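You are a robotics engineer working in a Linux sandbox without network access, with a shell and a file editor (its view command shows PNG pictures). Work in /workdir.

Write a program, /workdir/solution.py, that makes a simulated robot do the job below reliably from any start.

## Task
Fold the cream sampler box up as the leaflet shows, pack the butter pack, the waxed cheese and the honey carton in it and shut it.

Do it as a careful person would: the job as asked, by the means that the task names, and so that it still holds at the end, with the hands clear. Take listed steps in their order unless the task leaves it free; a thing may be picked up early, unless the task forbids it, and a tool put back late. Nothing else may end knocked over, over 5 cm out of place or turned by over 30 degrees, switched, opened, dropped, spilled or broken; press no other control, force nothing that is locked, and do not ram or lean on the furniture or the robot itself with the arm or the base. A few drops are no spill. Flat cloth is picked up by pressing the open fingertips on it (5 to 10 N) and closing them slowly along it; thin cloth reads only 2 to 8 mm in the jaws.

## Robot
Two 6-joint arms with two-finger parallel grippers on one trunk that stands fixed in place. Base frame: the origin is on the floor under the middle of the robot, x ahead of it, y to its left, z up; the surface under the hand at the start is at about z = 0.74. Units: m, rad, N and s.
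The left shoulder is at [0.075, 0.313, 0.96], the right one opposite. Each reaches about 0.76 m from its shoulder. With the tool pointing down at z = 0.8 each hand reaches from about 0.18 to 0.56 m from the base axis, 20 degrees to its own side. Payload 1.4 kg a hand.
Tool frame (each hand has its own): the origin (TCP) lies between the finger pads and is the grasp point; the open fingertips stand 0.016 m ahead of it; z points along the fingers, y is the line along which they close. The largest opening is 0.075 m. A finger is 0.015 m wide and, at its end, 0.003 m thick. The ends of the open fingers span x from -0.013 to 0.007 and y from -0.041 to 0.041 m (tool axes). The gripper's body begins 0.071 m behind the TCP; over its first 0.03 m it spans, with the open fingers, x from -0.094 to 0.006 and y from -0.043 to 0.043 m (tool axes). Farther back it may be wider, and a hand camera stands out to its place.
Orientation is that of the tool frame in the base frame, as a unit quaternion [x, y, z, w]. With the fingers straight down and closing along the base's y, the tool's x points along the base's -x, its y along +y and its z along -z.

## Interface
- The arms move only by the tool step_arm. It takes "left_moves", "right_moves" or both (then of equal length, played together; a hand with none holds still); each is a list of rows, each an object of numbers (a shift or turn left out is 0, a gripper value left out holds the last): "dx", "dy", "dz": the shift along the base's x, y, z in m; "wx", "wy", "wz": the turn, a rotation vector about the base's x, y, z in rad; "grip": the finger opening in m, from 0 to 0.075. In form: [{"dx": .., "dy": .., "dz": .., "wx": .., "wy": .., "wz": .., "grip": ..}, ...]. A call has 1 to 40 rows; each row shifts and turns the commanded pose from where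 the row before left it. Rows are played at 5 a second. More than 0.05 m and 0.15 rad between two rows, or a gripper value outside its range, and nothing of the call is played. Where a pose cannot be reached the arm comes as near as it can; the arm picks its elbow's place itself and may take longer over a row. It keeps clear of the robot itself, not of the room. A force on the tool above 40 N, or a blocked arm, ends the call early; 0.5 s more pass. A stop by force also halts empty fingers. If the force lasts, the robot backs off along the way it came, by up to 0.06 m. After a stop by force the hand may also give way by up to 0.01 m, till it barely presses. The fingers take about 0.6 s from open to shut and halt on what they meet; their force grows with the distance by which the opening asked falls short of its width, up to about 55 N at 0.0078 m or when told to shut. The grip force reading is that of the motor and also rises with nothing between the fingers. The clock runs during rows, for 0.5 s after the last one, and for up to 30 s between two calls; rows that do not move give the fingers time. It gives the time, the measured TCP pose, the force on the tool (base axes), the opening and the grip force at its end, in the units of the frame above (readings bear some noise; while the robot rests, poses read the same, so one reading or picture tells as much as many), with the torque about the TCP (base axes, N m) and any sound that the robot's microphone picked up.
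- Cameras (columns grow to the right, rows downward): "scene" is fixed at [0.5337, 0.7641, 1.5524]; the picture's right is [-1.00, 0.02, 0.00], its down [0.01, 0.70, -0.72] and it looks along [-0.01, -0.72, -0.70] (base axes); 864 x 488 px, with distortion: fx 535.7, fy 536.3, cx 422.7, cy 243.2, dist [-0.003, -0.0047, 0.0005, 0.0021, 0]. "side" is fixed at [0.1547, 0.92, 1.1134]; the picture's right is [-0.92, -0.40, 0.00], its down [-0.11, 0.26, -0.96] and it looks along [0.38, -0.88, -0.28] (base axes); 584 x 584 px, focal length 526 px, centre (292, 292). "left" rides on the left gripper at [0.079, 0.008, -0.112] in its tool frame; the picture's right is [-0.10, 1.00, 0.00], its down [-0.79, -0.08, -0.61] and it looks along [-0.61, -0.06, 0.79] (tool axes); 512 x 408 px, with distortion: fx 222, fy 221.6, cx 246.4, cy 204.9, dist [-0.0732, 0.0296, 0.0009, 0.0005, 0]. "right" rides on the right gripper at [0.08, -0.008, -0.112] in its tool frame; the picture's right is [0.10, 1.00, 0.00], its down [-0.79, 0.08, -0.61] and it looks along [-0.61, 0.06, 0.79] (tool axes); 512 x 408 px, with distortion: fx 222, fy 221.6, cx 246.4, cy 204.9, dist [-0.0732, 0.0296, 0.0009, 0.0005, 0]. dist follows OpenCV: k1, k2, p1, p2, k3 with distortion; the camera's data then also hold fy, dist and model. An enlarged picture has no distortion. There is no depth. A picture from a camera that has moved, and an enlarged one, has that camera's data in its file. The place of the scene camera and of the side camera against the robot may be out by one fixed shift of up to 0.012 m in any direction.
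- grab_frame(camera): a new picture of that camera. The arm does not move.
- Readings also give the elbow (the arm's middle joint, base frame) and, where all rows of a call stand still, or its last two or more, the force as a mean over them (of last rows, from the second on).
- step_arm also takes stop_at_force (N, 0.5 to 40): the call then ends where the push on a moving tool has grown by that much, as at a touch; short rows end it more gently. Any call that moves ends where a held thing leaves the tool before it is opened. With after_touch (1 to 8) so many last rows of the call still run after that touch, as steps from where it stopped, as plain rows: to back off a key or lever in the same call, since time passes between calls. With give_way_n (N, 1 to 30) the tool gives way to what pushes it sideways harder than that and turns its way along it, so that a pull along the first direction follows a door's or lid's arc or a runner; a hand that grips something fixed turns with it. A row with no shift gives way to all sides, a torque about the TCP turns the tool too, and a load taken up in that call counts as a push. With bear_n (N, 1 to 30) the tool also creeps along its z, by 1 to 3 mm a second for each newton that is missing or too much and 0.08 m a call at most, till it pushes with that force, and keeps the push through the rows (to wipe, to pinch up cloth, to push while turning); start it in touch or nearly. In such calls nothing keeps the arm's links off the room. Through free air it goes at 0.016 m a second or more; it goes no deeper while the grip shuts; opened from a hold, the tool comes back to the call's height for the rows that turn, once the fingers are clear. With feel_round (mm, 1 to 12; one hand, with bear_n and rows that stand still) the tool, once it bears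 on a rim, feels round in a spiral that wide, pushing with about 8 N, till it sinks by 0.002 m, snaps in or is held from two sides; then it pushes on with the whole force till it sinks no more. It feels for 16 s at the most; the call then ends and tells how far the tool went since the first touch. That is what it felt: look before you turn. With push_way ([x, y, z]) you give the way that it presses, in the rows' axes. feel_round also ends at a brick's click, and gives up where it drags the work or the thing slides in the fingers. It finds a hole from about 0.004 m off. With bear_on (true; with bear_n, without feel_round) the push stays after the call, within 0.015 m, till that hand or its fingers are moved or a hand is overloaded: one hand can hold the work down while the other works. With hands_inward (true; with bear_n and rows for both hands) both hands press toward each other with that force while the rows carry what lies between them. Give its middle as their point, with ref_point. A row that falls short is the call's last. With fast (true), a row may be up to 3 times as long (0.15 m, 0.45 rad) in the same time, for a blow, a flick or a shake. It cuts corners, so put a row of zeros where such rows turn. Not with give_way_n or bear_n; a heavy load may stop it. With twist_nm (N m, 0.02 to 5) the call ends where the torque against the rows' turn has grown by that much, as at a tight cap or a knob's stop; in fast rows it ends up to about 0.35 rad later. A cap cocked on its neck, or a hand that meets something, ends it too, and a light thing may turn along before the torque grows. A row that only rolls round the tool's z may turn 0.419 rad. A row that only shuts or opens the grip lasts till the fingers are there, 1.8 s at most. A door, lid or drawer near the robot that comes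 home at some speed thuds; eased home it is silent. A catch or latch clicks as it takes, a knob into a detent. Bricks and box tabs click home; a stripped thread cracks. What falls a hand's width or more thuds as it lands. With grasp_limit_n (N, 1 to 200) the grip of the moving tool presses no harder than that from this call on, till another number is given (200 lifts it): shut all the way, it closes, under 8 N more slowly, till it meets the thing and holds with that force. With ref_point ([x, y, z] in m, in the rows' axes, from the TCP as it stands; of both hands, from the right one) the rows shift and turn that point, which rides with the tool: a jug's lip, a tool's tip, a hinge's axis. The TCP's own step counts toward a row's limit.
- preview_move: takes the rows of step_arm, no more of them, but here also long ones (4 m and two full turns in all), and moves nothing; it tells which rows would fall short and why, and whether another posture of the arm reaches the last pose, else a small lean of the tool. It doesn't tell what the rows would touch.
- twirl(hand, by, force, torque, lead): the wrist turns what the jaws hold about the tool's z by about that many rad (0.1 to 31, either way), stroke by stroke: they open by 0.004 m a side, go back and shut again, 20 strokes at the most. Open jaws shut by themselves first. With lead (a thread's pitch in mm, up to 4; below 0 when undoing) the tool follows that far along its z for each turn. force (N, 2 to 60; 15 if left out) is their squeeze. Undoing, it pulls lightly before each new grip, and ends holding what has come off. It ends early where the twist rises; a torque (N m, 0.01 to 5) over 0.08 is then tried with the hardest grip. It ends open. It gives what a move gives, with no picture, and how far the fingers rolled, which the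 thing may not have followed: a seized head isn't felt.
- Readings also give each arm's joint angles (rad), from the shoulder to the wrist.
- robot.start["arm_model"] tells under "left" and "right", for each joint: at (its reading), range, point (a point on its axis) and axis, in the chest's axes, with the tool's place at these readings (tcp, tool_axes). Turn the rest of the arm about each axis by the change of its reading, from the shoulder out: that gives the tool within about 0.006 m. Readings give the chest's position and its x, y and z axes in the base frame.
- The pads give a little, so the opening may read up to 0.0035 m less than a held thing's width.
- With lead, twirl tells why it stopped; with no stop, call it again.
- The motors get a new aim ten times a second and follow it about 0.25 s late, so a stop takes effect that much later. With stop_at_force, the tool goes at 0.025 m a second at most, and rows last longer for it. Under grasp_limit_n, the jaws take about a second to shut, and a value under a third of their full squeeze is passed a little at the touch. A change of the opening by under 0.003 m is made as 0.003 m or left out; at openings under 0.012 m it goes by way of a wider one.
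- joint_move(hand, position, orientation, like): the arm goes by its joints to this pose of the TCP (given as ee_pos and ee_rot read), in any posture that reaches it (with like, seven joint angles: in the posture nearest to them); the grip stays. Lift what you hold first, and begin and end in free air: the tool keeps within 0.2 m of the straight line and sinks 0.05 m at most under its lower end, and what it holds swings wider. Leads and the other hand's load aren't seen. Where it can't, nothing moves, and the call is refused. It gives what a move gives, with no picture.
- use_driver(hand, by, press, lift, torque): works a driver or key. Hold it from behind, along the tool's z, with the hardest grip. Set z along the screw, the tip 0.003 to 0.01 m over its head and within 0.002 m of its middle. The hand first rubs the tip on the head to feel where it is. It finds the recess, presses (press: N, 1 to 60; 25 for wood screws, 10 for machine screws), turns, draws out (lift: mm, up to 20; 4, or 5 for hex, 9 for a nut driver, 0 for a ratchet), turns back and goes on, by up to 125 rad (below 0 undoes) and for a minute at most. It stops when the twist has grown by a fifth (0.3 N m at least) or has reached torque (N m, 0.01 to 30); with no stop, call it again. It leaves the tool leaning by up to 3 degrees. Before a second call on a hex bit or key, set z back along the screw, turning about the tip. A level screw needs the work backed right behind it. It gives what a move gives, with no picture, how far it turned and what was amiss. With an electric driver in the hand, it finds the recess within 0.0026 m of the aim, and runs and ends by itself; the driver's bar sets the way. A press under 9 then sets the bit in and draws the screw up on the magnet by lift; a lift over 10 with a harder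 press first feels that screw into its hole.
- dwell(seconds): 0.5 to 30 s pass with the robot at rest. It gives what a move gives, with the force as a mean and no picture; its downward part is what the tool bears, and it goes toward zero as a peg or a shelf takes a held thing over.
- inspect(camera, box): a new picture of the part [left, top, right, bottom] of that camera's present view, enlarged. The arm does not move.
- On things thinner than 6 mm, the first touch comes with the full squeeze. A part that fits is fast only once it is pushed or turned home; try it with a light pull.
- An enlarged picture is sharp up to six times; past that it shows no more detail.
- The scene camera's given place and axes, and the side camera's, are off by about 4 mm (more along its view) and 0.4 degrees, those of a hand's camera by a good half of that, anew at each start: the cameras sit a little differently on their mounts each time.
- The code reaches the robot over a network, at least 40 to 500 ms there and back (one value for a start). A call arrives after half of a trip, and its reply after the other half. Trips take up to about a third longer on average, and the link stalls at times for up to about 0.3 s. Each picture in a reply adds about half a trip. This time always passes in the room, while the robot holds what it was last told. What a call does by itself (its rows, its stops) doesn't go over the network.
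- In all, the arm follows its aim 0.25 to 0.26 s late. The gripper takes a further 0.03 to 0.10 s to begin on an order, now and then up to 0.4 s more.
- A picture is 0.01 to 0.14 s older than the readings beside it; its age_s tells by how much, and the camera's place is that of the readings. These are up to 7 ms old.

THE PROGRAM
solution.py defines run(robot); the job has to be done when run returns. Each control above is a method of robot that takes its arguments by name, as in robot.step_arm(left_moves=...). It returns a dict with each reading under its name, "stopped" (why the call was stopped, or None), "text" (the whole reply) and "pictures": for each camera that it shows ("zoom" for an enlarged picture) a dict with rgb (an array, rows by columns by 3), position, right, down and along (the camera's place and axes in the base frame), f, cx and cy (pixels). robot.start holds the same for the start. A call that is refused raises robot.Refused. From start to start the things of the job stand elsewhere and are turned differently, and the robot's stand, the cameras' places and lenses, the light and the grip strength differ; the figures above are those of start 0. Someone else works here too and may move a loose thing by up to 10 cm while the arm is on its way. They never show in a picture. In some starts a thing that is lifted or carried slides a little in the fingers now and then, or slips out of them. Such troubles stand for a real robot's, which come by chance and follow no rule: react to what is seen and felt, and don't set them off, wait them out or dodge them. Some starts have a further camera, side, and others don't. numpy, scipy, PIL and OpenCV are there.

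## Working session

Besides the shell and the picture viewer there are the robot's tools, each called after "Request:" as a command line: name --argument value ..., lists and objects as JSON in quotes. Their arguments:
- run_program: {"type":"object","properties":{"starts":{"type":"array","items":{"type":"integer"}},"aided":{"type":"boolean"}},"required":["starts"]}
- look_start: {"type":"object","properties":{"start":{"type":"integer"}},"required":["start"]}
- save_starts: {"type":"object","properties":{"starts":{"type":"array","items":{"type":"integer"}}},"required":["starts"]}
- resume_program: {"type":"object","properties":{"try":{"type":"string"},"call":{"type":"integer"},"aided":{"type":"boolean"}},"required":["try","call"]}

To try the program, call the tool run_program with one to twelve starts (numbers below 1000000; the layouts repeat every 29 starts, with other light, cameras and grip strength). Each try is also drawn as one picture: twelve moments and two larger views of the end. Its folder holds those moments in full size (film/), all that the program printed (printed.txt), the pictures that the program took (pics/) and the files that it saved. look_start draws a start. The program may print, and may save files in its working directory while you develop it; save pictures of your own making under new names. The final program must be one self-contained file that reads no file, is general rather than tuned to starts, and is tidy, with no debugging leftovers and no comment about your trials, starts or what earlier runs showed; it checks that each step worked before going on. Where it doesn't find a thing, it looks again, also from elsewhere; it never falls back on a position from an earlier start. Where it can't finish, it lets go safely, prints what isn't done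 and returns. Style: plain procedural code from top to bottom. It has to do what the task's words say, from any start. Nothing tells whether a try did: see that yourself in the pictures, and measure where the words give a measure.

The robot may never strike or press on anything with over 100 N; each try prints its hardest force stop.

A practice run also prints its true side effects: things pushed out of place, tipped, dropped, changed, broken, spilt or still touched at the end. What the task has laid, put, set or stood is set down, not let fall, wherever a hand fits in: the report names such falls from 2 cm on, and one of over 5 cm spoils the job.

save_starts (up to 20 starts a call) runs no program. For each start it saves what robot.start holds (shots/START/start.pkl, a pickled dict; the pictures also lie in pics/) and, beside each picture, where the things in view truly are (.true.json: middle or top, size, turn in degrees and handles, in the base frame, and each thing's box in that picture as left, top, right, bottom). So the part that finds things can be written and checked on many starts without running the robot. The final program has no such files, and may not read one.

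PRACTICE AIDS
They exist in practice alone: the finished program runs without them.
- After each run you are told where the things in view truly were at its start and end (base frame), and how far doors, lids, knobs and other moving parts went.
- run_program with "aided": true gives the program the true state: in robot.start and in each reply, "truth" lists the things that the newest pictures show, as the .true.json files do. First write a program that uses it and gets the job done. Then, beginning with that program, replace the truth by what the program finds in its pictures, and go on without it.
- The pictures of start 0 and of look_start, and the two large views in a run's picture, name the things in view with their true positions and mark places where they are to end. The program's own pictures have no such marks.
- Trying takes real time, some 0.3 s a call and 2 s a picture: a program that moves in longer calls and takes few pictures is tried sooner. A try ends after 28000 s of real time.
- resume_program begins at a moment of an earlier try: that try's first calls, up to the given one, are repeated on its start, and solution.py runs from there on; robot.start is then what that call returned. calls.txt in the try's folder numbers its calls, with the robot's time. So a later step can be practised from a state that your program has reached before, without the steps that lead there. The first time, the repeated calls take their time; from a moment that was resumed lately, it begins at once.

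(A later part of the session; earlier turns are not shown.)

Request:
resume_program --try "081_start1" --call 442 --aided true

```text
start 1: the program ran to its end; ended at 1443 s after 271 calls; force stops 0; side effects: none; picture: runs/082_start1/film.png
truly, at the start (base frame, m): cream sampler box middle [0.407, 0.057, 0.741], turned 109.0 degrees; butter pack middle [0.435, 0.307, 0.756], turned -62.0 degrees; cream sampler box inside top [0.406, 0.056, 0.743], turned 109.0 degrees; waxed cheese middle [0.262, 0.276, 0.756], turned 175.0 degrees; honey carton middle [0.245, -0.26, 0.756], turned -163.0 degrees; cream sampler box lid middle [0.238, -0.002, 0.741], turned to -0.0 degrees (shut 90.0, open 0.0); cream sampler box back wall middle [0.32, 0.026, 0.741], turned to -0.0 degrees (shut 90.0, open 0.0); cream sampler box left lid wing middle [0.274, -0.113, 0.741], turned to 0.0 degrees (shut 90.0, open 0.0); cream sampler box right side middle [0.365, 0.177, 0.741], turned to 0.0 degrees (shut 90.0, open 0.0); cream sampler box left back ear middle [0.363, -0.093, 0.741], turned to 0.0 degrees (shut 90.0, open 0.0); cream sampler box right back ear middle [0.279, 0.146, 0.741], turned to 0.0 degrees (shut 90.0, open 0.0); cream sampler box lid flap middle [0.16, -0.03, 0.741], turned to 0.0 degrees (shut 90.0, open 0.0); cream sampler box right lid wing middle [0.197, 0.106, 0.741], turned to 0.0 degrees (shut 90.0, open 0.0); cream sampler box right front ear middle [0.452, 0.207, 0.741], turned to -0.0 degrees (shut 90.0, open 0.0); cream sampler box left side middle [0.449, -0.063, 0.741], turned to 0.0 degrees (shut 90.0, open 0.0); cream sampler box front wall middle [0.494, 0.087, 0.741], turned to -0.0 degrees (shut 90.0, open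 0.0)
truly, at the end (base frame, m): cream sampler box middle [0.364, -0.049, 0.741], turned 0.0 degrees; butter pack middle [0.362, -0.047, 0.759], turned -90.0 degrees; cream sampler box inside top [0.364, -0.047, 0.743], turned 0.0 degrees; waxed cheese middle [0.31, -0.045, 0.759], turned -176.0 degrees; honey carton middle [0.306, -0.365, 0.756], turned -178.0 degrees; cream sampler box lid flap middle [0.363, 0.192, 0.81], turned to 55.7 degrees (shut 90.0, open 0.0); cream sampler box left lid wing middle [0.271, 0.124, 0.792], turned to 103.4 degrees (shut 90.0, open 0.0); cream sampler box wall top middle [0.364, -0.112, 0.793], turned to 87.7 degrees (shut 90.0, open 0.0); cream sampler box lid middle [0.363, 0.126, 0.773], turned to -0.4 degrees (shut 90.0, open 0.0); cream sampler box left front ear middle [0.291, -0.112, 0.767], turned to 89.6 degrees (shut 90.0, open 0.0); cream sampler box front wall middle [0.364, -0.116, 0.767], turned to 89.4 degrees (shut 90.0, open 0.0); cream sampler box inner wall middle [0.364, -0.109, 0.768], turned to 91.5 degrees (shut 90.0, open 0.0); cream sampler box right lid wing middle [0.456, 0.124, 0.792], turned to 103.5 degrees (shut 90.0, open 0.0); cream sampler box right front ear middle [0.436, -0.112, 0.767], turned to 89.6 degrees (shut 90.0, open 0.0); cream sampler box left side middle [0.262, -0.049, 0.767], turned to 89.1 degrees (shut 90.0, open 0.0); cream sampler box back wall middle [0.363, 0.042, 0.749], turned to 16.5 degrees (shut 90.0, open 0.0)
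truly, parts that move: cream sampler box lid turns from 90 (shut) to 0 (open) degrees: -0 at the start, -0.4 to 12.8 on the way, -0.4 at the end; cream sampler box back wall turns from 90 (shut) to 0 (open) degrees: -0 at the start, -0.4 to 18.4 on the way, 16.5 at the end; cream sampler box left lid wing turns from 90 (shut) to 0 (open) degrees: 0 at the start, 0 to 172 on the way, 103.4 at the end; cream sampler box right side turns from 90 (shut) to 0 (open) degrees: 0 at the start, 0 to 90.6 on the way, 90.4 at the end; cream sampler box left back ear turns from 90 (shut) to 0 (open) degrees: 0 at the start, 0 to 95.2 on the way, 94.6 at the end; cream sampler box right back ear turns from 90 (shut) to 0 (open) degrees: 0 at the start, 0 to 95.6 on the way, 94.9 at the end; cream sampler box lid flap turns from 90 (shut) to 0 (open) degrees: 0 at the start, 0 to 102.8 on the way, 55.7 at the end; cream sampler box right lid wing turns from 90 (shut) to 0 (open) degrees: 0 at the start, 0 to 172 on the way, 103.5 at the end
```

```bash
cd /workdir; python v/sh.py; python v/sh.py - t sweep | head -28
```

```text
# 082_start1
  445 box l ok 0.95/326 [362.1 -40.3 448.4] err [-2.2  0.1 -0.4] fl=-0/1
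  461 box r ok 0.96/291 [363.  -41.8 448.3] err [-0.4 -0.3 -0.6] fl=58/56
== 13 the flap ok n=461 t=1005 cpu=1 [362. -37.  89.] bw=18 Rs=89 Lbe=95 Rbe=95 fl=56 Rfe=90 Ls=89 fw=89 wt=88 iw=91 Lfe=90 
  464 box r ok 0.95/291 [363.6 -42.  448.3] err [ 0.3 -0.5 -0.5] 
  471 box r ok 0.92/251 [310.4  -6.  360.8] err [ 0.1 -0.6 -0. ] 
== 14 turning the box back ok n=471 t=1025 cpu=1 [309.  -1.   1.] bw=18 Rs=91 Lbe=95 Rbe=95 fl=56 Rfe=90 Ls=89 fw=89 wt=88 iw=91 Lfe=90 
  475 box l ok 0.90/247 [309.   -4.8 360.5] err [-1.4  0.7 -0.3] Lw=-3/0
  504 box r ok 0.85/276 [307.6  -9.3 361.9] err [-1.8 -0.8  0.1] Lw=107/104
== 15 the left wing ok n=504 t=1085 cpu=1 [308.  -4.   2.] bw=17 Lw=104 Rs=90 Lbe=95 Rbe=95 fl=56 Rfe=90 Ls=89 fw=89 wt=88 iw=92 Lfe=90 
  507 box r ok 0.92/257 [308.9  -9.6 361.7] err [-0.5 -1.2 -0.1] Rw=-2/2
  538 box l ok 0.96/258 [307.3  -6.  360.7] err [-0.1  0.5 -0.1] Rw=107/104
== 16 the right wing ok n=538 t=1142 cpu=1 [306.  -2.   1.] bw=16 Lw=103 Rs=90 Lbe=95 Rbe=95 fl=56 Rw=104 Rfe=90 Ls=89 fw=89 wt=88 iw=92 Lfe=90 
  542 box r ok 0.90/284 [307.2  -5.6 361.1] err [-0.2  0.9  0.3] 
  549 box r ok 0.90/314 [363.9 -52.1 449.2] err [-0.5  1.4 -0.6] 
== 17 turning the box for packing ok n=549 t=1166 cpu=1 [363. -49.  90.] bw=16 Lw=103 Rs=90 Lbe=95 Rbe=95 fl=56 Rw=104 Rfe=90 Ls=89 fw=89 wt=88 iw=92 Lfe=90  but[467. -69.  16.] wax[467.  63.  16.] hon[-316.   57.   16.]
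  553 box l ok 0.94/334 [363.3 -53.2 449.2] err [-1.   0.3 -0.6] 
  556 butter [435.3 412.7 179.9] err [ 2.  -0.9] -1
  565 box l ok 0.93/316 [365.7 -52.2 449.5] err [ 0.3  1.2 -0.4] 
== 18 packing the butter pack ok n=565 t=1205 cpu=1 [364. -49.  90.] bw=16 Lw=103 Rs=90 Lbe=95 Rbe=95 fl=56 Rw=104 Rfe=90 Ls=89 fw=89 wt=88 iw=92 Lfe=90  but[ 2.  2. 19.] wax[467.  64.  16.] hon[-316.   58.   16.]
  568 box l ok 0.94/330 [365.2 -52.3 449.5] err [-0.1  1.1 -0.3] Lw=110/103
  571 waxed  [301.3 412.5  -5. ] err [-0.  -1.1] -5
  580 box l ok 0.96/331 [365.5 -52.1 449.5] err [ 0.1  1.4 -0.3] Lw=112/103
  580 !! pack: the waxed cheese is not in its place
  587 box l ok 0.95/335 [363.5 -53.7 449.2] err [-1.8 -0.2 -0.6] Lw=114/103
  623 !! pack: the waxed cheese is not to be seen
  630 box l ok 0.96/329 [363.7 -53.5 449.2] err [-1.7 -0.  -0.6] Lw=115/103
  666 !! pack: the waxed cheese is not to be seen
  673 box l ok 0.96/335 [363.7 -53.5 449.2] err [-1.6 -0.1 -0.6] Lw=117/103
  709 !! pack: the waxed cheese is not to be seen
== 19 packing the waxed cheese FAILED n=713 t=1443 cpu=3 [364. -49.  90.] bw=16 Lw=103 Rs=90 Lbe=95 Rbe=95 fl=56 Rw=104 Rfe=90 Ls=89 fw=89 wt=88 iw=92 Lfe=90  but[ 2.  2. 19.] wax[ 4. 54. 19.] hon[-316.   58.   16.]
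# 082_start1
450 sweep:1034 L[267.3 1.3 10.1] e[-2.7 -1.3 6.8] F[1.6 -1.5 -5.2] w0.0 box [2.9 -1.1] 0 tilt17 fl=36
451 sweep:1034 L[261.2 1.3 17.] e[1.2 -1.3 2.9] F[2.2 -1.2 -4.5] w0.0 box [2.9 -1.1] 0 tilt17 fl=49
452 sweep:1034 L[255.6 1. 22.8] e[-0.3 -1. 3.4] F[4.4 -1.1 -3.7] w0.0 box [2.9 -1.1] 0 tilt17 fl=60
453 sweep:1034 L[246.4 1.3 27.3] e[0.8 -1.3 2.3] F[3.8 -0.9 -2.4] w0.0 box [2.9 -1.1] 0 tilt17 fl=79
454 sweep:1034 L[234.9 1.9 29.1] e[1.1 -1.9 1.1] F[3.8 0.8 0.] w0.0 box [2.9 -1.1] 0 tilt17 fl=101
455 sweep:1040 L[233.2 1.4 30.6] e[2.8 -1.4 -0.4] F[4.4 0.1 0.] w0.0 box [2.9 -1.1] 0 tilt17 fl=103
456 sweep:1041 L[302.7 2.1 64.7] e[2.3 -2.1 1.8] F[-0.7 -0.5 -1.5] w0.0 box [2.9 -1.1] 0 tilt17 fl=56
480 sweep:1034 L[190.2 125.8 7.6] e[-0.2 -3.9 9.3] F[2.7 2. -3.9] w0.0 box [3.3 -3.7] 1 tilt16 Lw=31
481 sweep:1034 L[189.6 117.5 18.8] e[0.4 3.8 -1.] F[-2.9 0.4 -4.3] w0.0 box [3.3 -3.7] 1 tilt16 Lw=50
482 sweep:1034 L[190. 112. 23.2] e[-0. -1.3 4.] F[2.1 3.7 -3.9] w0.0 box [3.3 -3.7] 1 tilt16 Lw=60
483 sweep:1034 L[189.5 100.9 28.4] e[0.5 2.5 1.4] F[-2.9 4.3 -2.2] w0.0 box [3.3 -3.7] 1 tilt16 Lw=82
484 sweep:1034 L[189.2 85.3 31.5] e[0.8 4.9 -1.9] F[-0.2 2.7 0.5] w0.0 box [3.3 -3.7] 1 tilt16 Lw=110
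485 sweep:1034 L[189.7 75. 27.8] e[0.3 2.2 -5.4] F[-1.2 2.1 2.5] w0.0 box [3.3 -3.7] 1 tilt16 Lw=127
486 sweep:1034 L[190. 67.6 20.9] e[-0. 4. -5.9] F[-0.3 1.8 3.] w0.0 box [3.3 -3.7] 1 tilt16 Lw=144
487 sweep:1034 L[190.9 66.1 10.7] e[-0.9 2.7 -3.6] F[-2.1 0.2 2.9] w0.0 box [3.3 -3.7] 1 tilt16 Lw=164
488 sweep:1034 L[190.6 65.8 6.3] e[-0.6 2.6 -3.8] F[-1. 1.3 5.9] w0.0 box [3.3 -3.7] 1 tilt16 Lw=172
489 sweep:1034 L[190.5 65.4 6.2] e[-0.5 2.9 -3.7] F[-2.6 0.8 6.6] w0.0 box [3.3 -3.7] 1 tilt16
490 sweep:1034 L[190.7 65.5 6.5] e[-0.7 2.9 -4.] F[1.5 1.6 7.1] w0.0 box [3.3 -3.7] 1 tilt16
491 sweep:1034 L[190.7 65.4 6.5] e[-0.7 3. -4.] F[1.4 1.5 7.5] w0.0 box [3.3 -3.7] 1 tilt16
492 sweep:1034 L[190.7 65.3 6.4] e[-0.7 3. -3.9] F[-0.5 1.8 8.6] w0.0 box [3.3 -3.7] 1 tilt16
493 sweep:1034 L[190.7 65.2 6.5] e[-0.7 3.1 -4.] F[-0.5 0.8 7.9] w0.0 box [3.3 -3.7] 1 tilt16
494 sweep:1034 L[190.6 65. 6.5] e[-0.6 3.3 -4.] F[-2.5 1.6 9.6] w0.0 box [3.3 -3.7] 1 tilt16
495 sweep:1034 L[190.6 64.9 6.7] e[-0.6 3.4 -4.2] F[-0.3 1.8 10.2] w0.0 box [3.3 -3.7] 1 tilt16
496 sweep:1034 L[190.7 64.8 6.8] e[-0.7 3.5 -4.3] F[1.7 2. 11.3] w0.0 box [3.3 -3.7] 1 tilt16
497 sweep:1034 L[190.6 64.5 6.5] e[-0.6 3.8 -4.] F[0.2 2. 12.3] w0.0 box [3.3 -3.7] 1 tilt16
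498 sweep:1040 L[190.6 64.5 6.6] e[-0.6 3.8 -4.1] F[-0.5 1.6 11.3] w0.0 box [3.3 -3.7] 1 tilt16
499 sweep:1041 L[187.5 162.2 62.] e[2.5 0.1 4.5] F[2.5 -0.7 -1.1] w0.0 box [3.3 -3.7] 1 tilt16 Lw=104
```

```bash
cd /workdir && cat solution.py && wc -l v/parts/*.py && cat v/dev.py && cat v/sh.py
```

```text
import sys; sys.path.insert(0,'/workdir/v')
import dev
def run(robot): dev.run(robot,resume=('081_start1',442),first=13)
  338 v/parts/1_arm.py
  339 v/parts/2_see.py
  269 v/parts/3_prepare.py
  256 v/parts/4_fold.py
  164 v/parts/5_lid.py
   57 v/parts/9_run.py
 1423 total
"""dev harness: wraps the robot, logs truth against estimates, checkpoints"""
import sys,pickle,glob,os,time,traceback,copy,numpy as np
sys.path.insert(0,'/workdir/v')
import main as M
S=M.S
np.set_printoptions(precision=1,suppress=True,linewidth=220)
SH={'right side':'Rs','left side':'Ls','right front ear':'Rfe','left front ear':'Lfe','right back ear':'Rbe','left back ear':'Lbe','front wall':'fw','wall top':'wt','inner wall':'iw','back wall':'bw','lid':'lid','right lid wing':'Rw','left lid wing':'Lw','lid flap':'fl','right wing':'Rw','left wing':'Lw','flap':'fl'}
D=M.Record(n=0,truth={},f=None,t=None,ang={},gauge=np.zeros(3),step='')
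def log(*a): print(*a,file=D.f,flush=True)
def tbox():
    t=D.truth.get('cream sampler box'); return np.array([t['centre'][0]*1000,t['centre'][1]*1000,t['yaw']+90]) if t else np.zeros(3)
def angs(a,keys=None): return ' '.join(f'{k}={v:.0f}' for k,v in a.items() if abs(v)>1.5 and (keys is None or k in keys))
class Proxy:
    def __init__(s,r): s._r=r; s.start=r.start; s.Refused=r.Refused; s.note(r.start)
    def note(s,r):
        for t in r.get('truth') or []:
            D.truth[t['name']]=t
            if 'now' in t: D.ang[SH[t['name'][18:]]]=t['now']
    def __getattr__(s,k):
        def f(**kw):
            D.n+=1
            try: r=getattr(s._r,k)(**kw)
            except s.Refused as e: log(D.n,'REFUSED',k,e); raise
            s.note(r)
            for key in r:
                if 'reach' in key or key=='heard' or (key=='stopped' and r[key]): log(' ',D.n,'*',where(),key,r[key])
            return r
        return f
def where():
    st=[f for f in traceback.extract_stack() if not f.filename.endswith('dev.py') and f.name not in('call','play','move','travel','picture','look','attempt')]
    return f'{st[-1].name}:{st[-1].lineno}'
def wrapf(name,after):
    f=getattr(M,name)
    def g(*a,**k):
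        r=f(*a,**k); after(r,*a,**k); return r
    g.__name__=name; setattr(M,name,g)
def after_move(r,hand,path,other=(),**k):
    o=f'{D.n} {where()}'
    for h in ([hand,M.OTHER[hand]] if other else [hand]):
        a=S.aim[h]; tip=M.fingertip(h); want=M.to_box(a.tcp+a.turn@M.finger_offset(a.jaw,a.grip))
        o+=f" {h[0].upper()}{tip} e{want-tip} F{M.yaw(-S.box[2])@S.reading[h+'_contact_force']} w{M.width(h):.1f}"
    b=tbox()+D.gauge; t=D.truth.get('cream sampler box',{})
    ch={k:v for k,v in D.ang.items() if abs(v-D.last.get(k,0))>1.5}; D.last.update(ch)
    print(o,'box',M.to_box(np.r_[b[:2],0])[:2],round(M.wrap(b[2]-S.box[2])),*([f"tilt{t['tilt']}"] if t.get('tilt') else []),' '.join(f'{k}={v:.0f}' for k,v in ch.items()),file=D.t,flush=True)
def after_box(r,view,loose=()):
    d=S.box-tbox()-D.gauge; d[2]=M.wrap(d[2]); est={SH[k]:v for k,v in S.creases.items()}
    log(' ',D.n,'box',view.hand[0],'ok' if r else 'FAIL',f'{D.fit.share:.2f}/{D.fit.count}',S.box,'err',d,' '.join(f'{k}={est[k]:.0f}/{D.ang.get(k,0):.0f}' for k in est if abs(est[k]-D.ang.get(k,0))>6 or k in [SH[x] for x in loose]))
def after_cal(r,rounds):
    D.gauge=S.box-tbox(); D.gauge[2]=M.wrap(D.gauge[2]); log(' ',D.n,'cal',r,'gauge',D.gauge)
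def after_item(r,name):
    t=D.truth[name]; log(' ',D.n,name[:6],S.items[name],'err',S.items[name][:2]-D.gauge[:2]-np.array(t['centre'][:2])*1000,round(M.wrap(S.items[name][2]-t.get('yaw',0),M.ITEMS[name].period)))
def items():
    b=tbox(); o=''
    for n in M.ITEMS:
        t=D.truth.get(n)
        if t: o+=f" {n[:3]}{M.yaw(-b[2])@(np.array(t['centre'])*1000-np.r_[b[:2],740])}"+(f"tilt{t['tilt']}" if t.get('tilt') else '')
    return o
def install():
    wrapf('move',after_move); wrapf('locate_box',after_box); wrapf('calibrate',after_cal); wrapf('watch_item',after_item)
    wrapf('fit_outline',lambda r,*a:setattr(D,'fit',r))
    wrapf('locate_blank',lambda r,v,*a:r or log(' ',D.n,'blank FAIL',v.hand,D.fit.share,D.fit.count))
    wrapf('map_table',lambda r:(log('  near',S.near,'far',S.far),[after_item(0,n) for n in M.ITEMS]))
    M.print=lambda *a:log(' ',D.n,'!!',*a)
def save():
    st={k:v for k,v in vars(S).items() if k not in('robot','reading','watched')}; st['reading']={k:v for k,v in S.reading.items() if k!='pictures'}
    st['rounds']=[[M.Record(**{k:v for k,v in vars(f).items() if k not in('green','warm','pale','bright','table','card')}) for f in r] for r in S.rounds]
    pickle.dump((st,{k:v for k,v in vars(D).items() if k not in('f','t','fit')}),open(f'ck_{D.n}.pkl','wb'))
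def run(robot,resume=None,first=0,last=99,steps=None):
    D.f=open('log.txt','w'); D.t=open('trace.txt','w'); D.last={}; install(); px=Proxy(robot)
    try:
        if resume:
            st,d=pickle.load(open(glob.glob(f'/workdir/runs/{resume[0]}*/ck_{resume[1]}.pkl')[0],'rb')); vars(S).update(st); vars(D).update(d); S.robot=px; S.adrift=getattr(S,'adrift',set()); S.carrying=False
        else: M.begin(px); M.let_go()
        for i,(name,*step) in list(enumerate(steps or M.STEPS))[first:last+1]:
            t=time.process_time(); ok=M.attempt(*step); save()
            log(f'== {i} {name} {"ok" if ok else "FAILED"} n={D.n} t={S.reading["time"]:.0f} cpu={time.process_time()-t:.0f}',tbox(),angs(D.ang),items() if 'pack' in name or 'shut' in name else '')
            if not ok: break
    except Exception: log(traceback.format_exc()[-1500:])
"""sh.py [run number|-] : logs of all starts of a run.  sh.py RUN_startN t A B : trace lines A..B.  sh.py RUN p n n n : picture montage"""
import sys,glob,cv2,numpy as np,os
a=sys.argv[1:]; last=sorted(glob.glob('/workdir/runs/*'))[-1].split('/')[-1][:3]
key=a[0] if a and a[0]!='-' else last; key=key.replace('-',last)
ds=sorted(glob.glob(f'/workdir/runs/{key}'+('' if 'start' in key else '*')))
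if len(a)<2 or a[1]=='s':
    for d in ds:
        print('#',d.split('/')[-1]); L=open(d+'/log.txt').read().splitlines()
        if len(a)>1: L=[l for l in L if l.startswith('==') and ('FAILED' in l or l==[x for x in L if x.startswith('==')][-1]) or '!!' in l or 'FAIL' in l or ' * ' in l and 'click' not in l or 'Error' in l]
        print('\n'.join(l[:230] for l in L))
elif a[1]=='t':
    for d in ds:
        print('#',d.split('/')[-1])
        for l in open(d+'/trace.txt'):
            if (a[2].isdigit() and int(a[2])<=int(l.split()[0])<=int(a[3])) or (not a[2].isdigit() and l.split()[1].split(':')[0] in a[2:]): print(' '.join(l.split()).replace('[ ','[').replace(' ]',']'))
else:
    fs=[f for d in ds for f in sorted(glob.glob(d+'/pics/*.png')) if len(a)==2 or int(os.path.basename(f).split('_')[0]) in map(int,a[2:])]
    Hh=408 if len(fs)<=6 else 255; rows=[[]]
    for f in fs:
        im=cv2.imread(f); im=cv2.resize(im,(int(im.shape[1]*Hh/im.shape[0]),Hh),interpolation=cv2.INTER_AREA); cv2.putText(im,os.path.basename(f)[:-4],(3,15),0,.5,(0,255,0),2)
        if sum(i.shape[1] for i in rows[-1])+im.shape[1]>1600: rows.append([])
        rows[-1].append(im)
    rows=[np.hstack(r) for r in rows]; Wd=max(r.shape[1] for r in rows)
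    cv2.imwrite('/workdir/w/a.png',np.vstack([np.pad(r,((0,0),(0,Wd-r.shape[1]),(0,0))) for r in rows]))
```

```bash
cd /workdir && cat v/parts/1_arm.py
```

```text
"""Fold the cream sampler box, pack the butter, the cheese and the honey in it, and shut it.

Lengths are in mm, forces in N and turns in degrees (joints in rad). The room frame has the axes of the base,
with heights counted from the table top. The box frame lies in the middle of the box's floor, with U toward the
lid and V to the left of that. The arms are soft, so a push is made by aiming past the place that is touched.
"""
import re
from types import SimpleNamespace as Record

import cv2
import numpy as np
from scipy.optimize import least_squares
from scipy.spatial.transform import Rotation

HANDS = ('left', 'right')
OTHER = {'left': 'right', 'right': 'left'}
SIGN = {'left': 1, 'right': -1}
U, V, UP = np.eye(3)
ZERO = np.zeros(3)
TABLE = np.array([0, 0, 740.0])
DOWN = np.diag([-1.0, 1.0, -1.0])
TIP = np.array([-3.0, 0.0, 16.0])

JOINTS = [0, 1, 3, 4, 5, 6]
STIFFNESS = np.array([80, 76, 67, 9.2, 9.2, 10]) * 1e3
FLEX = np.array([0, 0.6, 2.4, 8, 8.5, 0]) * 1e-6
# How an arm differs from its readings: joint offsets, flex, shift and tilt of its mount, and of its camera.
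IDEAL = np.zeros(24)
USUAL = np.r_[np.zeros(6), np.ones(6), np.zeros(12)]
SPREAD = np.r_[[0.02] * 3, [0.05] * 3, [0.4] * 6, 12, 5, 6, 0.01, 0.02, 0.005, [2.2] * 3, [0.003] * 3]

S = Record()


class Trouble(Exception):
    """A step did not go as planned."""


# ---------------------------------------------------------------- turns and frames

def rotation(vector):
    return Rotation.from_rotvec(vector).as_matrix()


def rotation_vector(matrix):
    return Rotation.from_matrix(matrix).as_rotvec()


def yaw(angle):
    return rotation(UP * np.radians(angle))


def wrap(angle, period=360):
    return (angle + period / 2) % period - period / 2


def swing(first, second, angle):
    """The direction that lies `angle` from the first direction toward the second."""
    return first * np.cos(np.radians(angle)) + second * np.sin(np.radians(angle))


def lean(toward, angle, turn):
    """The tool's turn with its upper end leant toward a level direction."""
    return rotation(np.cross(UP, toward) * np.radians(angle)) @ turn


def to_room(point):
    return np.r_[S.box[:2], 0] + yaw(S.box[2]) @ point


def to_box(point):
    return yaw(-S.box[2]) @ (point - np.r_[S.box[:2], 0])


def across(direction):
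    """Fingers down and closing along a direction of the box, with the camera on the robot's side."""
    closing = direction * np.sign((yaw(S.box[2]) @ direction)[1])
    return np.c_[np.cross(UP, closing), closing, -UP]


# ---------------------------------------------------------------- the arms

def read_arm_model(hand):
    model = S.robot.start['arm_model'][hand]
    chest = np.array(S.robot.start['chest position']) * 1000 - TABLE
    return Record(points=np.array(model['point'])[JOINTS] * 1000 + chest, axes=np.array(model['axis'])[JOINTS],
                  angles=np.array(model['at'])[JOINTS], limits=np.array(model['range'])[JOINTS].T,
                  tcp=np.array(model['tcp']) * 1000 + chest,
                  turn=Rotation.from_matrix(np.array(model['tool_axes']).T).as_matrix())


def links(hand, angles):
    """Joint points, joint axes, tool point and tool turn of the ideal arm."""
    arm = S.arm[hand]
    turn, shift, points, axes = np.eye(3), ZERO, [], []
    for point, axis, step in zip(arm.points, arm.axes, rotation(arm.axes * (angles - arm.angles)[:, None])):
        points.append(turn @ point + shift)
        axes.append(turn @ axis)
        shift, turn = shift + turn @ (point - step @ point), turn @ step
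    return np.array(points), np.array(axes), turn @ arm.tcp + shift, turn @ arm.turn


def tool_pose(hand, angles, errors, offset=ZERO):
    """Place of a point of the tool, the tool's turn and the Jacobian, for motor angles and the arm's errors."""
    points, axes, tcp, turn = links(hand, angles)
    masses = np.array([points[1] + points[2], points[2] + points[3], points[5] + tcp]) / 2
    weights = np.array([[10, 10, 12], [10, 10, 12], [0, 10, 12], [0, 0, 12], [0, 0, 12], [0, 0, 0]])
    load = np.sum(axes * np.cross(weights @ masses - weights.sum(1)[:, None] * points, -UP), 1)
    points, axes, tcp, turn = links(hand, angles + errors[:6] + errors[6:12] * FLEX * load)
    point, tilt = tcp + turn @ offset, rotation(errors[15:18])
    jacobian = np.vstack([np.cross(axes, point - points).T, axes.T])
    return points[0] + errors[12:15] + tilt @ (point - points[0]), tilt @ turn, jacobian


def solve_arm(hand, point, turn, angles, errors, offset=ZERO, margin=0.05):
    """Motor angles that put the tool's point in place, turned as nearly as they can; and the turn they miss."""
    low, high = S.arm[hand].limits + margin * np.array([[1, 1, 11, 1, 1, 1], [-1] * 6])
    scale = np.array([1, 1, 1, 30, 30, 30])
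    angles = np.clip(angles, low, high)
    for _ in range(40):
        now, now_turn, jacobian = tool_pose(hand, angles, errors, offset)
        miss = np.r_[point - now, rotation_vector(turn @ now_turn.T)]
        free = np.ones(6, bool)
        for _ in range(3):
            rows = jacobian * scale[:, None] * free
            change = np.linalg.solve(rows.T @ rows + 2 * np.eye(6), rows.T @ (miss * scale))
            stuck = ((angles <= low) & (change < 0)) | ((angles >= high) & (change > 0))
            if not stuck.any():
                break
            free &= ~stuck
        angles = np.clip(angles + change / max(1, abs(change).max() / 0.2), low, high)
        if abs(change).max() < 1e-4:
            break
    return angles, np.degrees(np.linalg.norm(miss[3:])) + np.linalg.norm(miss[:3])


def out_of_reach(hand, point, turn):
    """By about how many degrees the hand would miss a pose of its fingertips."""
    return solve_arm(hand, point, turn, np.array([0, 0.5, 1.4, 1.2, 1.57, 0]), S.errors[hand], TIP)[1]


def call(control, **arguments):
    S.reading = getattr(S.robot, control)(**arguments)
    S.heard += str(S.reading.get('heard') or '')
    return S.reading


def camera_place(shot):
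    return (np.array(shot['position']) * 1000 - TABLE,
            Rotation.from_matrix(np.c_[shot['right'], shot['down'], shot['along']]).as_matrix())


def read_mount(hand):
    """Place and axes of a hand's camera in its tool frame, as the robot gives them."""
    (tcp, turn), (eye, axes) = read_pose(hand), camera_place(S.robot.start['pictures'][hand])
    return turn.T @ (eye - tcp), turn.T @ axes


def read_pose(hand):
    return (np.array(S.reading[hand + '_ee_pos']) * 1000 - TABLE,
            Rotation.from_quat(S.reading[hand + '_ee_rot']).as_matrix())


def motor_angles(hand, pose=None):
    """The motor angles at which the ideal arm has a pose, or else the pose that was last read."""
    near = np.array(S.reading[hand + '_joint angles'])[JOINTS]
    return solve_arm(hand, *(pose or read_pose(hand)), near, IDEAL, margin=0)[0]


def width(hand):
    return S.reading[hand + '_width'] * 1000


def finger_offset(jaw, grip):
    return TIP + V * jaw * grip / 2


def fingertip(hand):
    """Where the fingertip that is being guided truly is, in the box frame."""
    aim = S.aim[hand]
    offset, angles = finger_offset(aim.jaw, aim.grip), motor_angles(hand)
    jacobian = tool_pose(hand, angles, S.errors[hand], offset)[2]
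    return to_box(tool_pose(hand, angles - FLEX * (aim.push @ jacobian[:3]), S.errors[hand], offset)[0])


# ---------------------------------------------------------------- moving

def way(point=None, turn=None, grip=None, push=None, finger=ZERO):
    """A way point of the fingertips in the room; with `finger`, of the one fingertip that lies on that side."""
    return Record(point=point, turn=turn, grip=grip, push=push, finger=finger)


def at(point=None, turn=None, grip=None, push=None, finger=ZERO):
    """A way point given in the box frame."""
    axes = yaw(S.box[2])
    return way(None if point is None else to_room(point), None if turn is None else axes @ turn, grip,
               None if push is None else axes @ push, axes @ finger)


WAIT = [way()]


def aim_at_motors(hand, angles, grip):
    """Take up that the hand is now told to be at these motor angles."""
    tcp, turn, _ = tool_pose(hand, angles, S.errors[hand])
    S.aim[hand] = Record(tcp=tcp, turn=turn, grip=grip, push=ZERO, jaw=0, angles=angles,
                         sent=tool_pose(hand, angles, IDEAL)[:2])


def leg(aim, goal):
    """Start and end of the stretch from an aim to a way point; what the way point leaves out stays."""
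    turn = aim.turn if goal.turn is None else goal.turn
    jaw = aim.jaw if goal.point is None else np.sign(round(turn[:, 1] @ goal.finger, 3))
    start = aim.tcp + aim.turn @ finger_offset(jaw, aim.grip)
    return Record(aim=aim, jaw=jaw, start=start, shift=ZERO if goal.point is None else goal.point - start,
                  spin=rotation_vector(turn @ aim.turn.T), grip=0 if goal.grip is None else goal.grip - aim.grip,
                  push=ZERO if goal.push is None else goal.push - aim.push)


def aim_along(hand, stretch, part, angles):
    """The aim at a part of a stretch, with the pose that must be sent to be there and to push as wanted."""
    point, turn = stretch.start + part * stretch.shift, rotation(part * stretch.spin) @ stretch.aim.turn
    grip, push = stretch.aim.grip + part * stretch.grip, stretch.aim.push + part * stretch.push
    offset = finger_offset(stretch.jaw, grip)
    angles, _ = solve_arm(hand, point, turn, angles, S.errors[hand], offset)
    reached, _, jacobian = tool_pose(hand, angles, S.errors[hand], offset)
    if np.linalg.norm(reached - point) > 5:
        raise Trouble(f'the {hand} hand cannot reach there')
    wound = np.clip(angles + push @ jacobian[:3] / STIFFNESS, *(S.arm[hand].limits + [[0.03], [-0.03]]))
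    return Record(tcp=point - turn @ offset, turn=turn, grip=grip, push=push, jaw=stretch.jaw, angles=angles,
                  sent=links(hand, wound)[2:])


def rows_between(before, after):
    """For each hand, the rows that lead from one aim to the next."""
    steps = {hand: np.r_[(after[hand].sent[0] - before[hand].sent[0]) / 1000,
                         rotation_vector(after[hand].sent[1] @ before[hand].sent[1].T)] for hand in HANDS}
    pieces = 1 + int(max(max(np.linalg.norm(step[:3]) / 0.048, np.linalg.norm(step[3:]) / 0.148)
                         for step in steps.values()))
    return {hand: pieces * [dict(zip(('dx', 'dy', 'dz', 'wx', 'wy', 'wz'), (steps[hand] / pieces).tolist()),
                                 grip=float(np.clip(after[hand].grip, 0, 75)) / 1000)] for hand in HANDS}


def play(plan, hands, options):
    """Lead the hands through a list of aims. Card that slides out of the fingers is no reason to stop."""
    while plan:
        rows, reached, before = {hand: [] for hand in HANDS}, [], S.aim
        for number, aims in enumerate(plan):
            more = rows_between(before, aims)
            if len(reached) + len(more['left']) > 40:
                break
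            rows = {hand: rows[hand] + more[hand] for hand in HANDS}
            reached, before = reached + [number] * len(more['left']), aims
        reply = call('step_arm', **{hand + '_moves': rows[hand] for hand in hands}, **options)
        short = {key: value for key, value in reply.items() if 'reach' in key}
        ended = reply['stopped'] or ''.join(short.values())
        row = re.search(r'row (\d+)', ended)
        done = reached[int(row[1]) - 1 if row else -1]
        S.aim = dict(plan[done])
        for hand in HANDS:
            if reply['stopped'] or any(key.startswith(hand) for key in short):
                aim_at_motors(hand, motor_angles(hand), width(hand))
                S.adrift.add(hand)
        if ended and (S.carrying or 'held thing' not in ended):
            raise Trouble(ended)
        plan, hands = (plan[done:], HANDS) if ended else (plan[done + 1:], hands)


def move(hand, path, other=(), step=30, ramp=3, **options):
    """Lead a hand through way points, and the other hand in time with it; at most `step` and `ramp` a row."""
    paths = {hand: list(path), OTHER[hand]: list(other)} if other else {hand: list(path)}
    aims, plan = S.aim, []
    for index in range(max(map(len, paths.values()))):
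        stretches = {name: leg(aims[name], (paths[name][index:] + WAIT)[0]) for name in paths}
        count = int(np.ceil(max(max(np.linalg.norm(s.shift) / step, np.linalg.norm(s.spin) / 0.13,
                                    np.linalg.norm(s.push) / ramp, 1) for s in stretches.values())))
        for row in range(1, count + 1):
            aims = aims | {name: aim_along(name, stretches[name], row / count, aims[name].angles) for name in paths}
            plan.append(aims)
    play(plan, list(paths), options)


def travel(hand, goal, height=None):
    """Go to a way point through free air: up, over the box, and down."""
    aim = S.aim[hand]
    height = box_height() + 55 if height is None else height
    start = aim.tcp + aim.turn @ TIP
    start, end = np.r_[start[:2], max(start[2], height)], np.r_[goal.point[:2], max(goal.point[2], height)]
    path = [way(push=ZERO)] * bool(aim.push.any()) + [way(start)]
    if hand in S.adrift:
        move(hand, path, ramp=7)
        reset_arm(hand)
        return travel(hand, goal, height)
    if np.linalg.norm(rotation_vector(goal.turn @ aim.turn.T)) > 1.7:
        middle = (start + end) / 2
        outward = middle - S.arm[hand].points[0]
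        path.append(way(middle, yaw(np.degrees(np.arctan2(outward[1], outward[0]))) @ DOWN))
    move(hand, path + [way(end, goal.turn, goal.grip, finger=goal.finger), goal], step=40, ramp=7)


def rest_place(hand):
    return np.array([290, SIGN[hand] * 340, 230.0])


def stand_by(hand):
    if np.linalg.norm(S.aim[hand].tcp - rest_place(hand)) > 40:
        travel(hand, way(rest_place(hand), DOWN))


def reset_arm(hand):
    """Bring a hand to its place of rest by its joints, after which it is known what it has been told."""
    angles, _ = solve_arm(hand, rest_place(hand), DOWN, np.array([0, 0.5, 1.4, 1.2, 1.57, 0]), IDEAL, TIP)
    _, _, tcp, turn = links(hand, angles)
    call('joint_move', hand=hand, position=((tcp + TABLE) / 1000).tolist(),
         orientation=Rotation.from_matrix(turn).as_quat().tolist(), like=np.insert(angles, 2, 0).tolist())
    aim_at_motors(hand, angles, width(hand))
    S.adrift.discard(hand)


def let_go():
    """Open the hands and draw them out along their fingers, the one that holds the card down last."""
    S.carrying = False
    for hand in sorted(HANDS, key=lambda name: -width(name) - S.aim[name].tcp[2] / 100):
        for _ in range(3):
            try:
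                grip = min(width(hand) + 30, 75) if width(hand) > 1 else 0
                move(hand, [way(push=ZERO), way(grip=grip)] + 2 * WAIT, ramp=7, grasp_limit_n=200)
                aim = S.aim[hand]
                point = aim.tcp + aim.turn @ TIP
                if point[2] < 200:
                    point = point - 60 * aim.turn[:, 2]
                    move(hand, [way(point), way(np.r_[point[:2], max(point[2], box_height() + 40, 120)])], step=20)
                break
            except Trouble:
                continue
    for hand in sorted(HANDS, key=lambda name: -SIGN[name] * S.aim[name].tcp[1]):
        reset_arm(hand)
```

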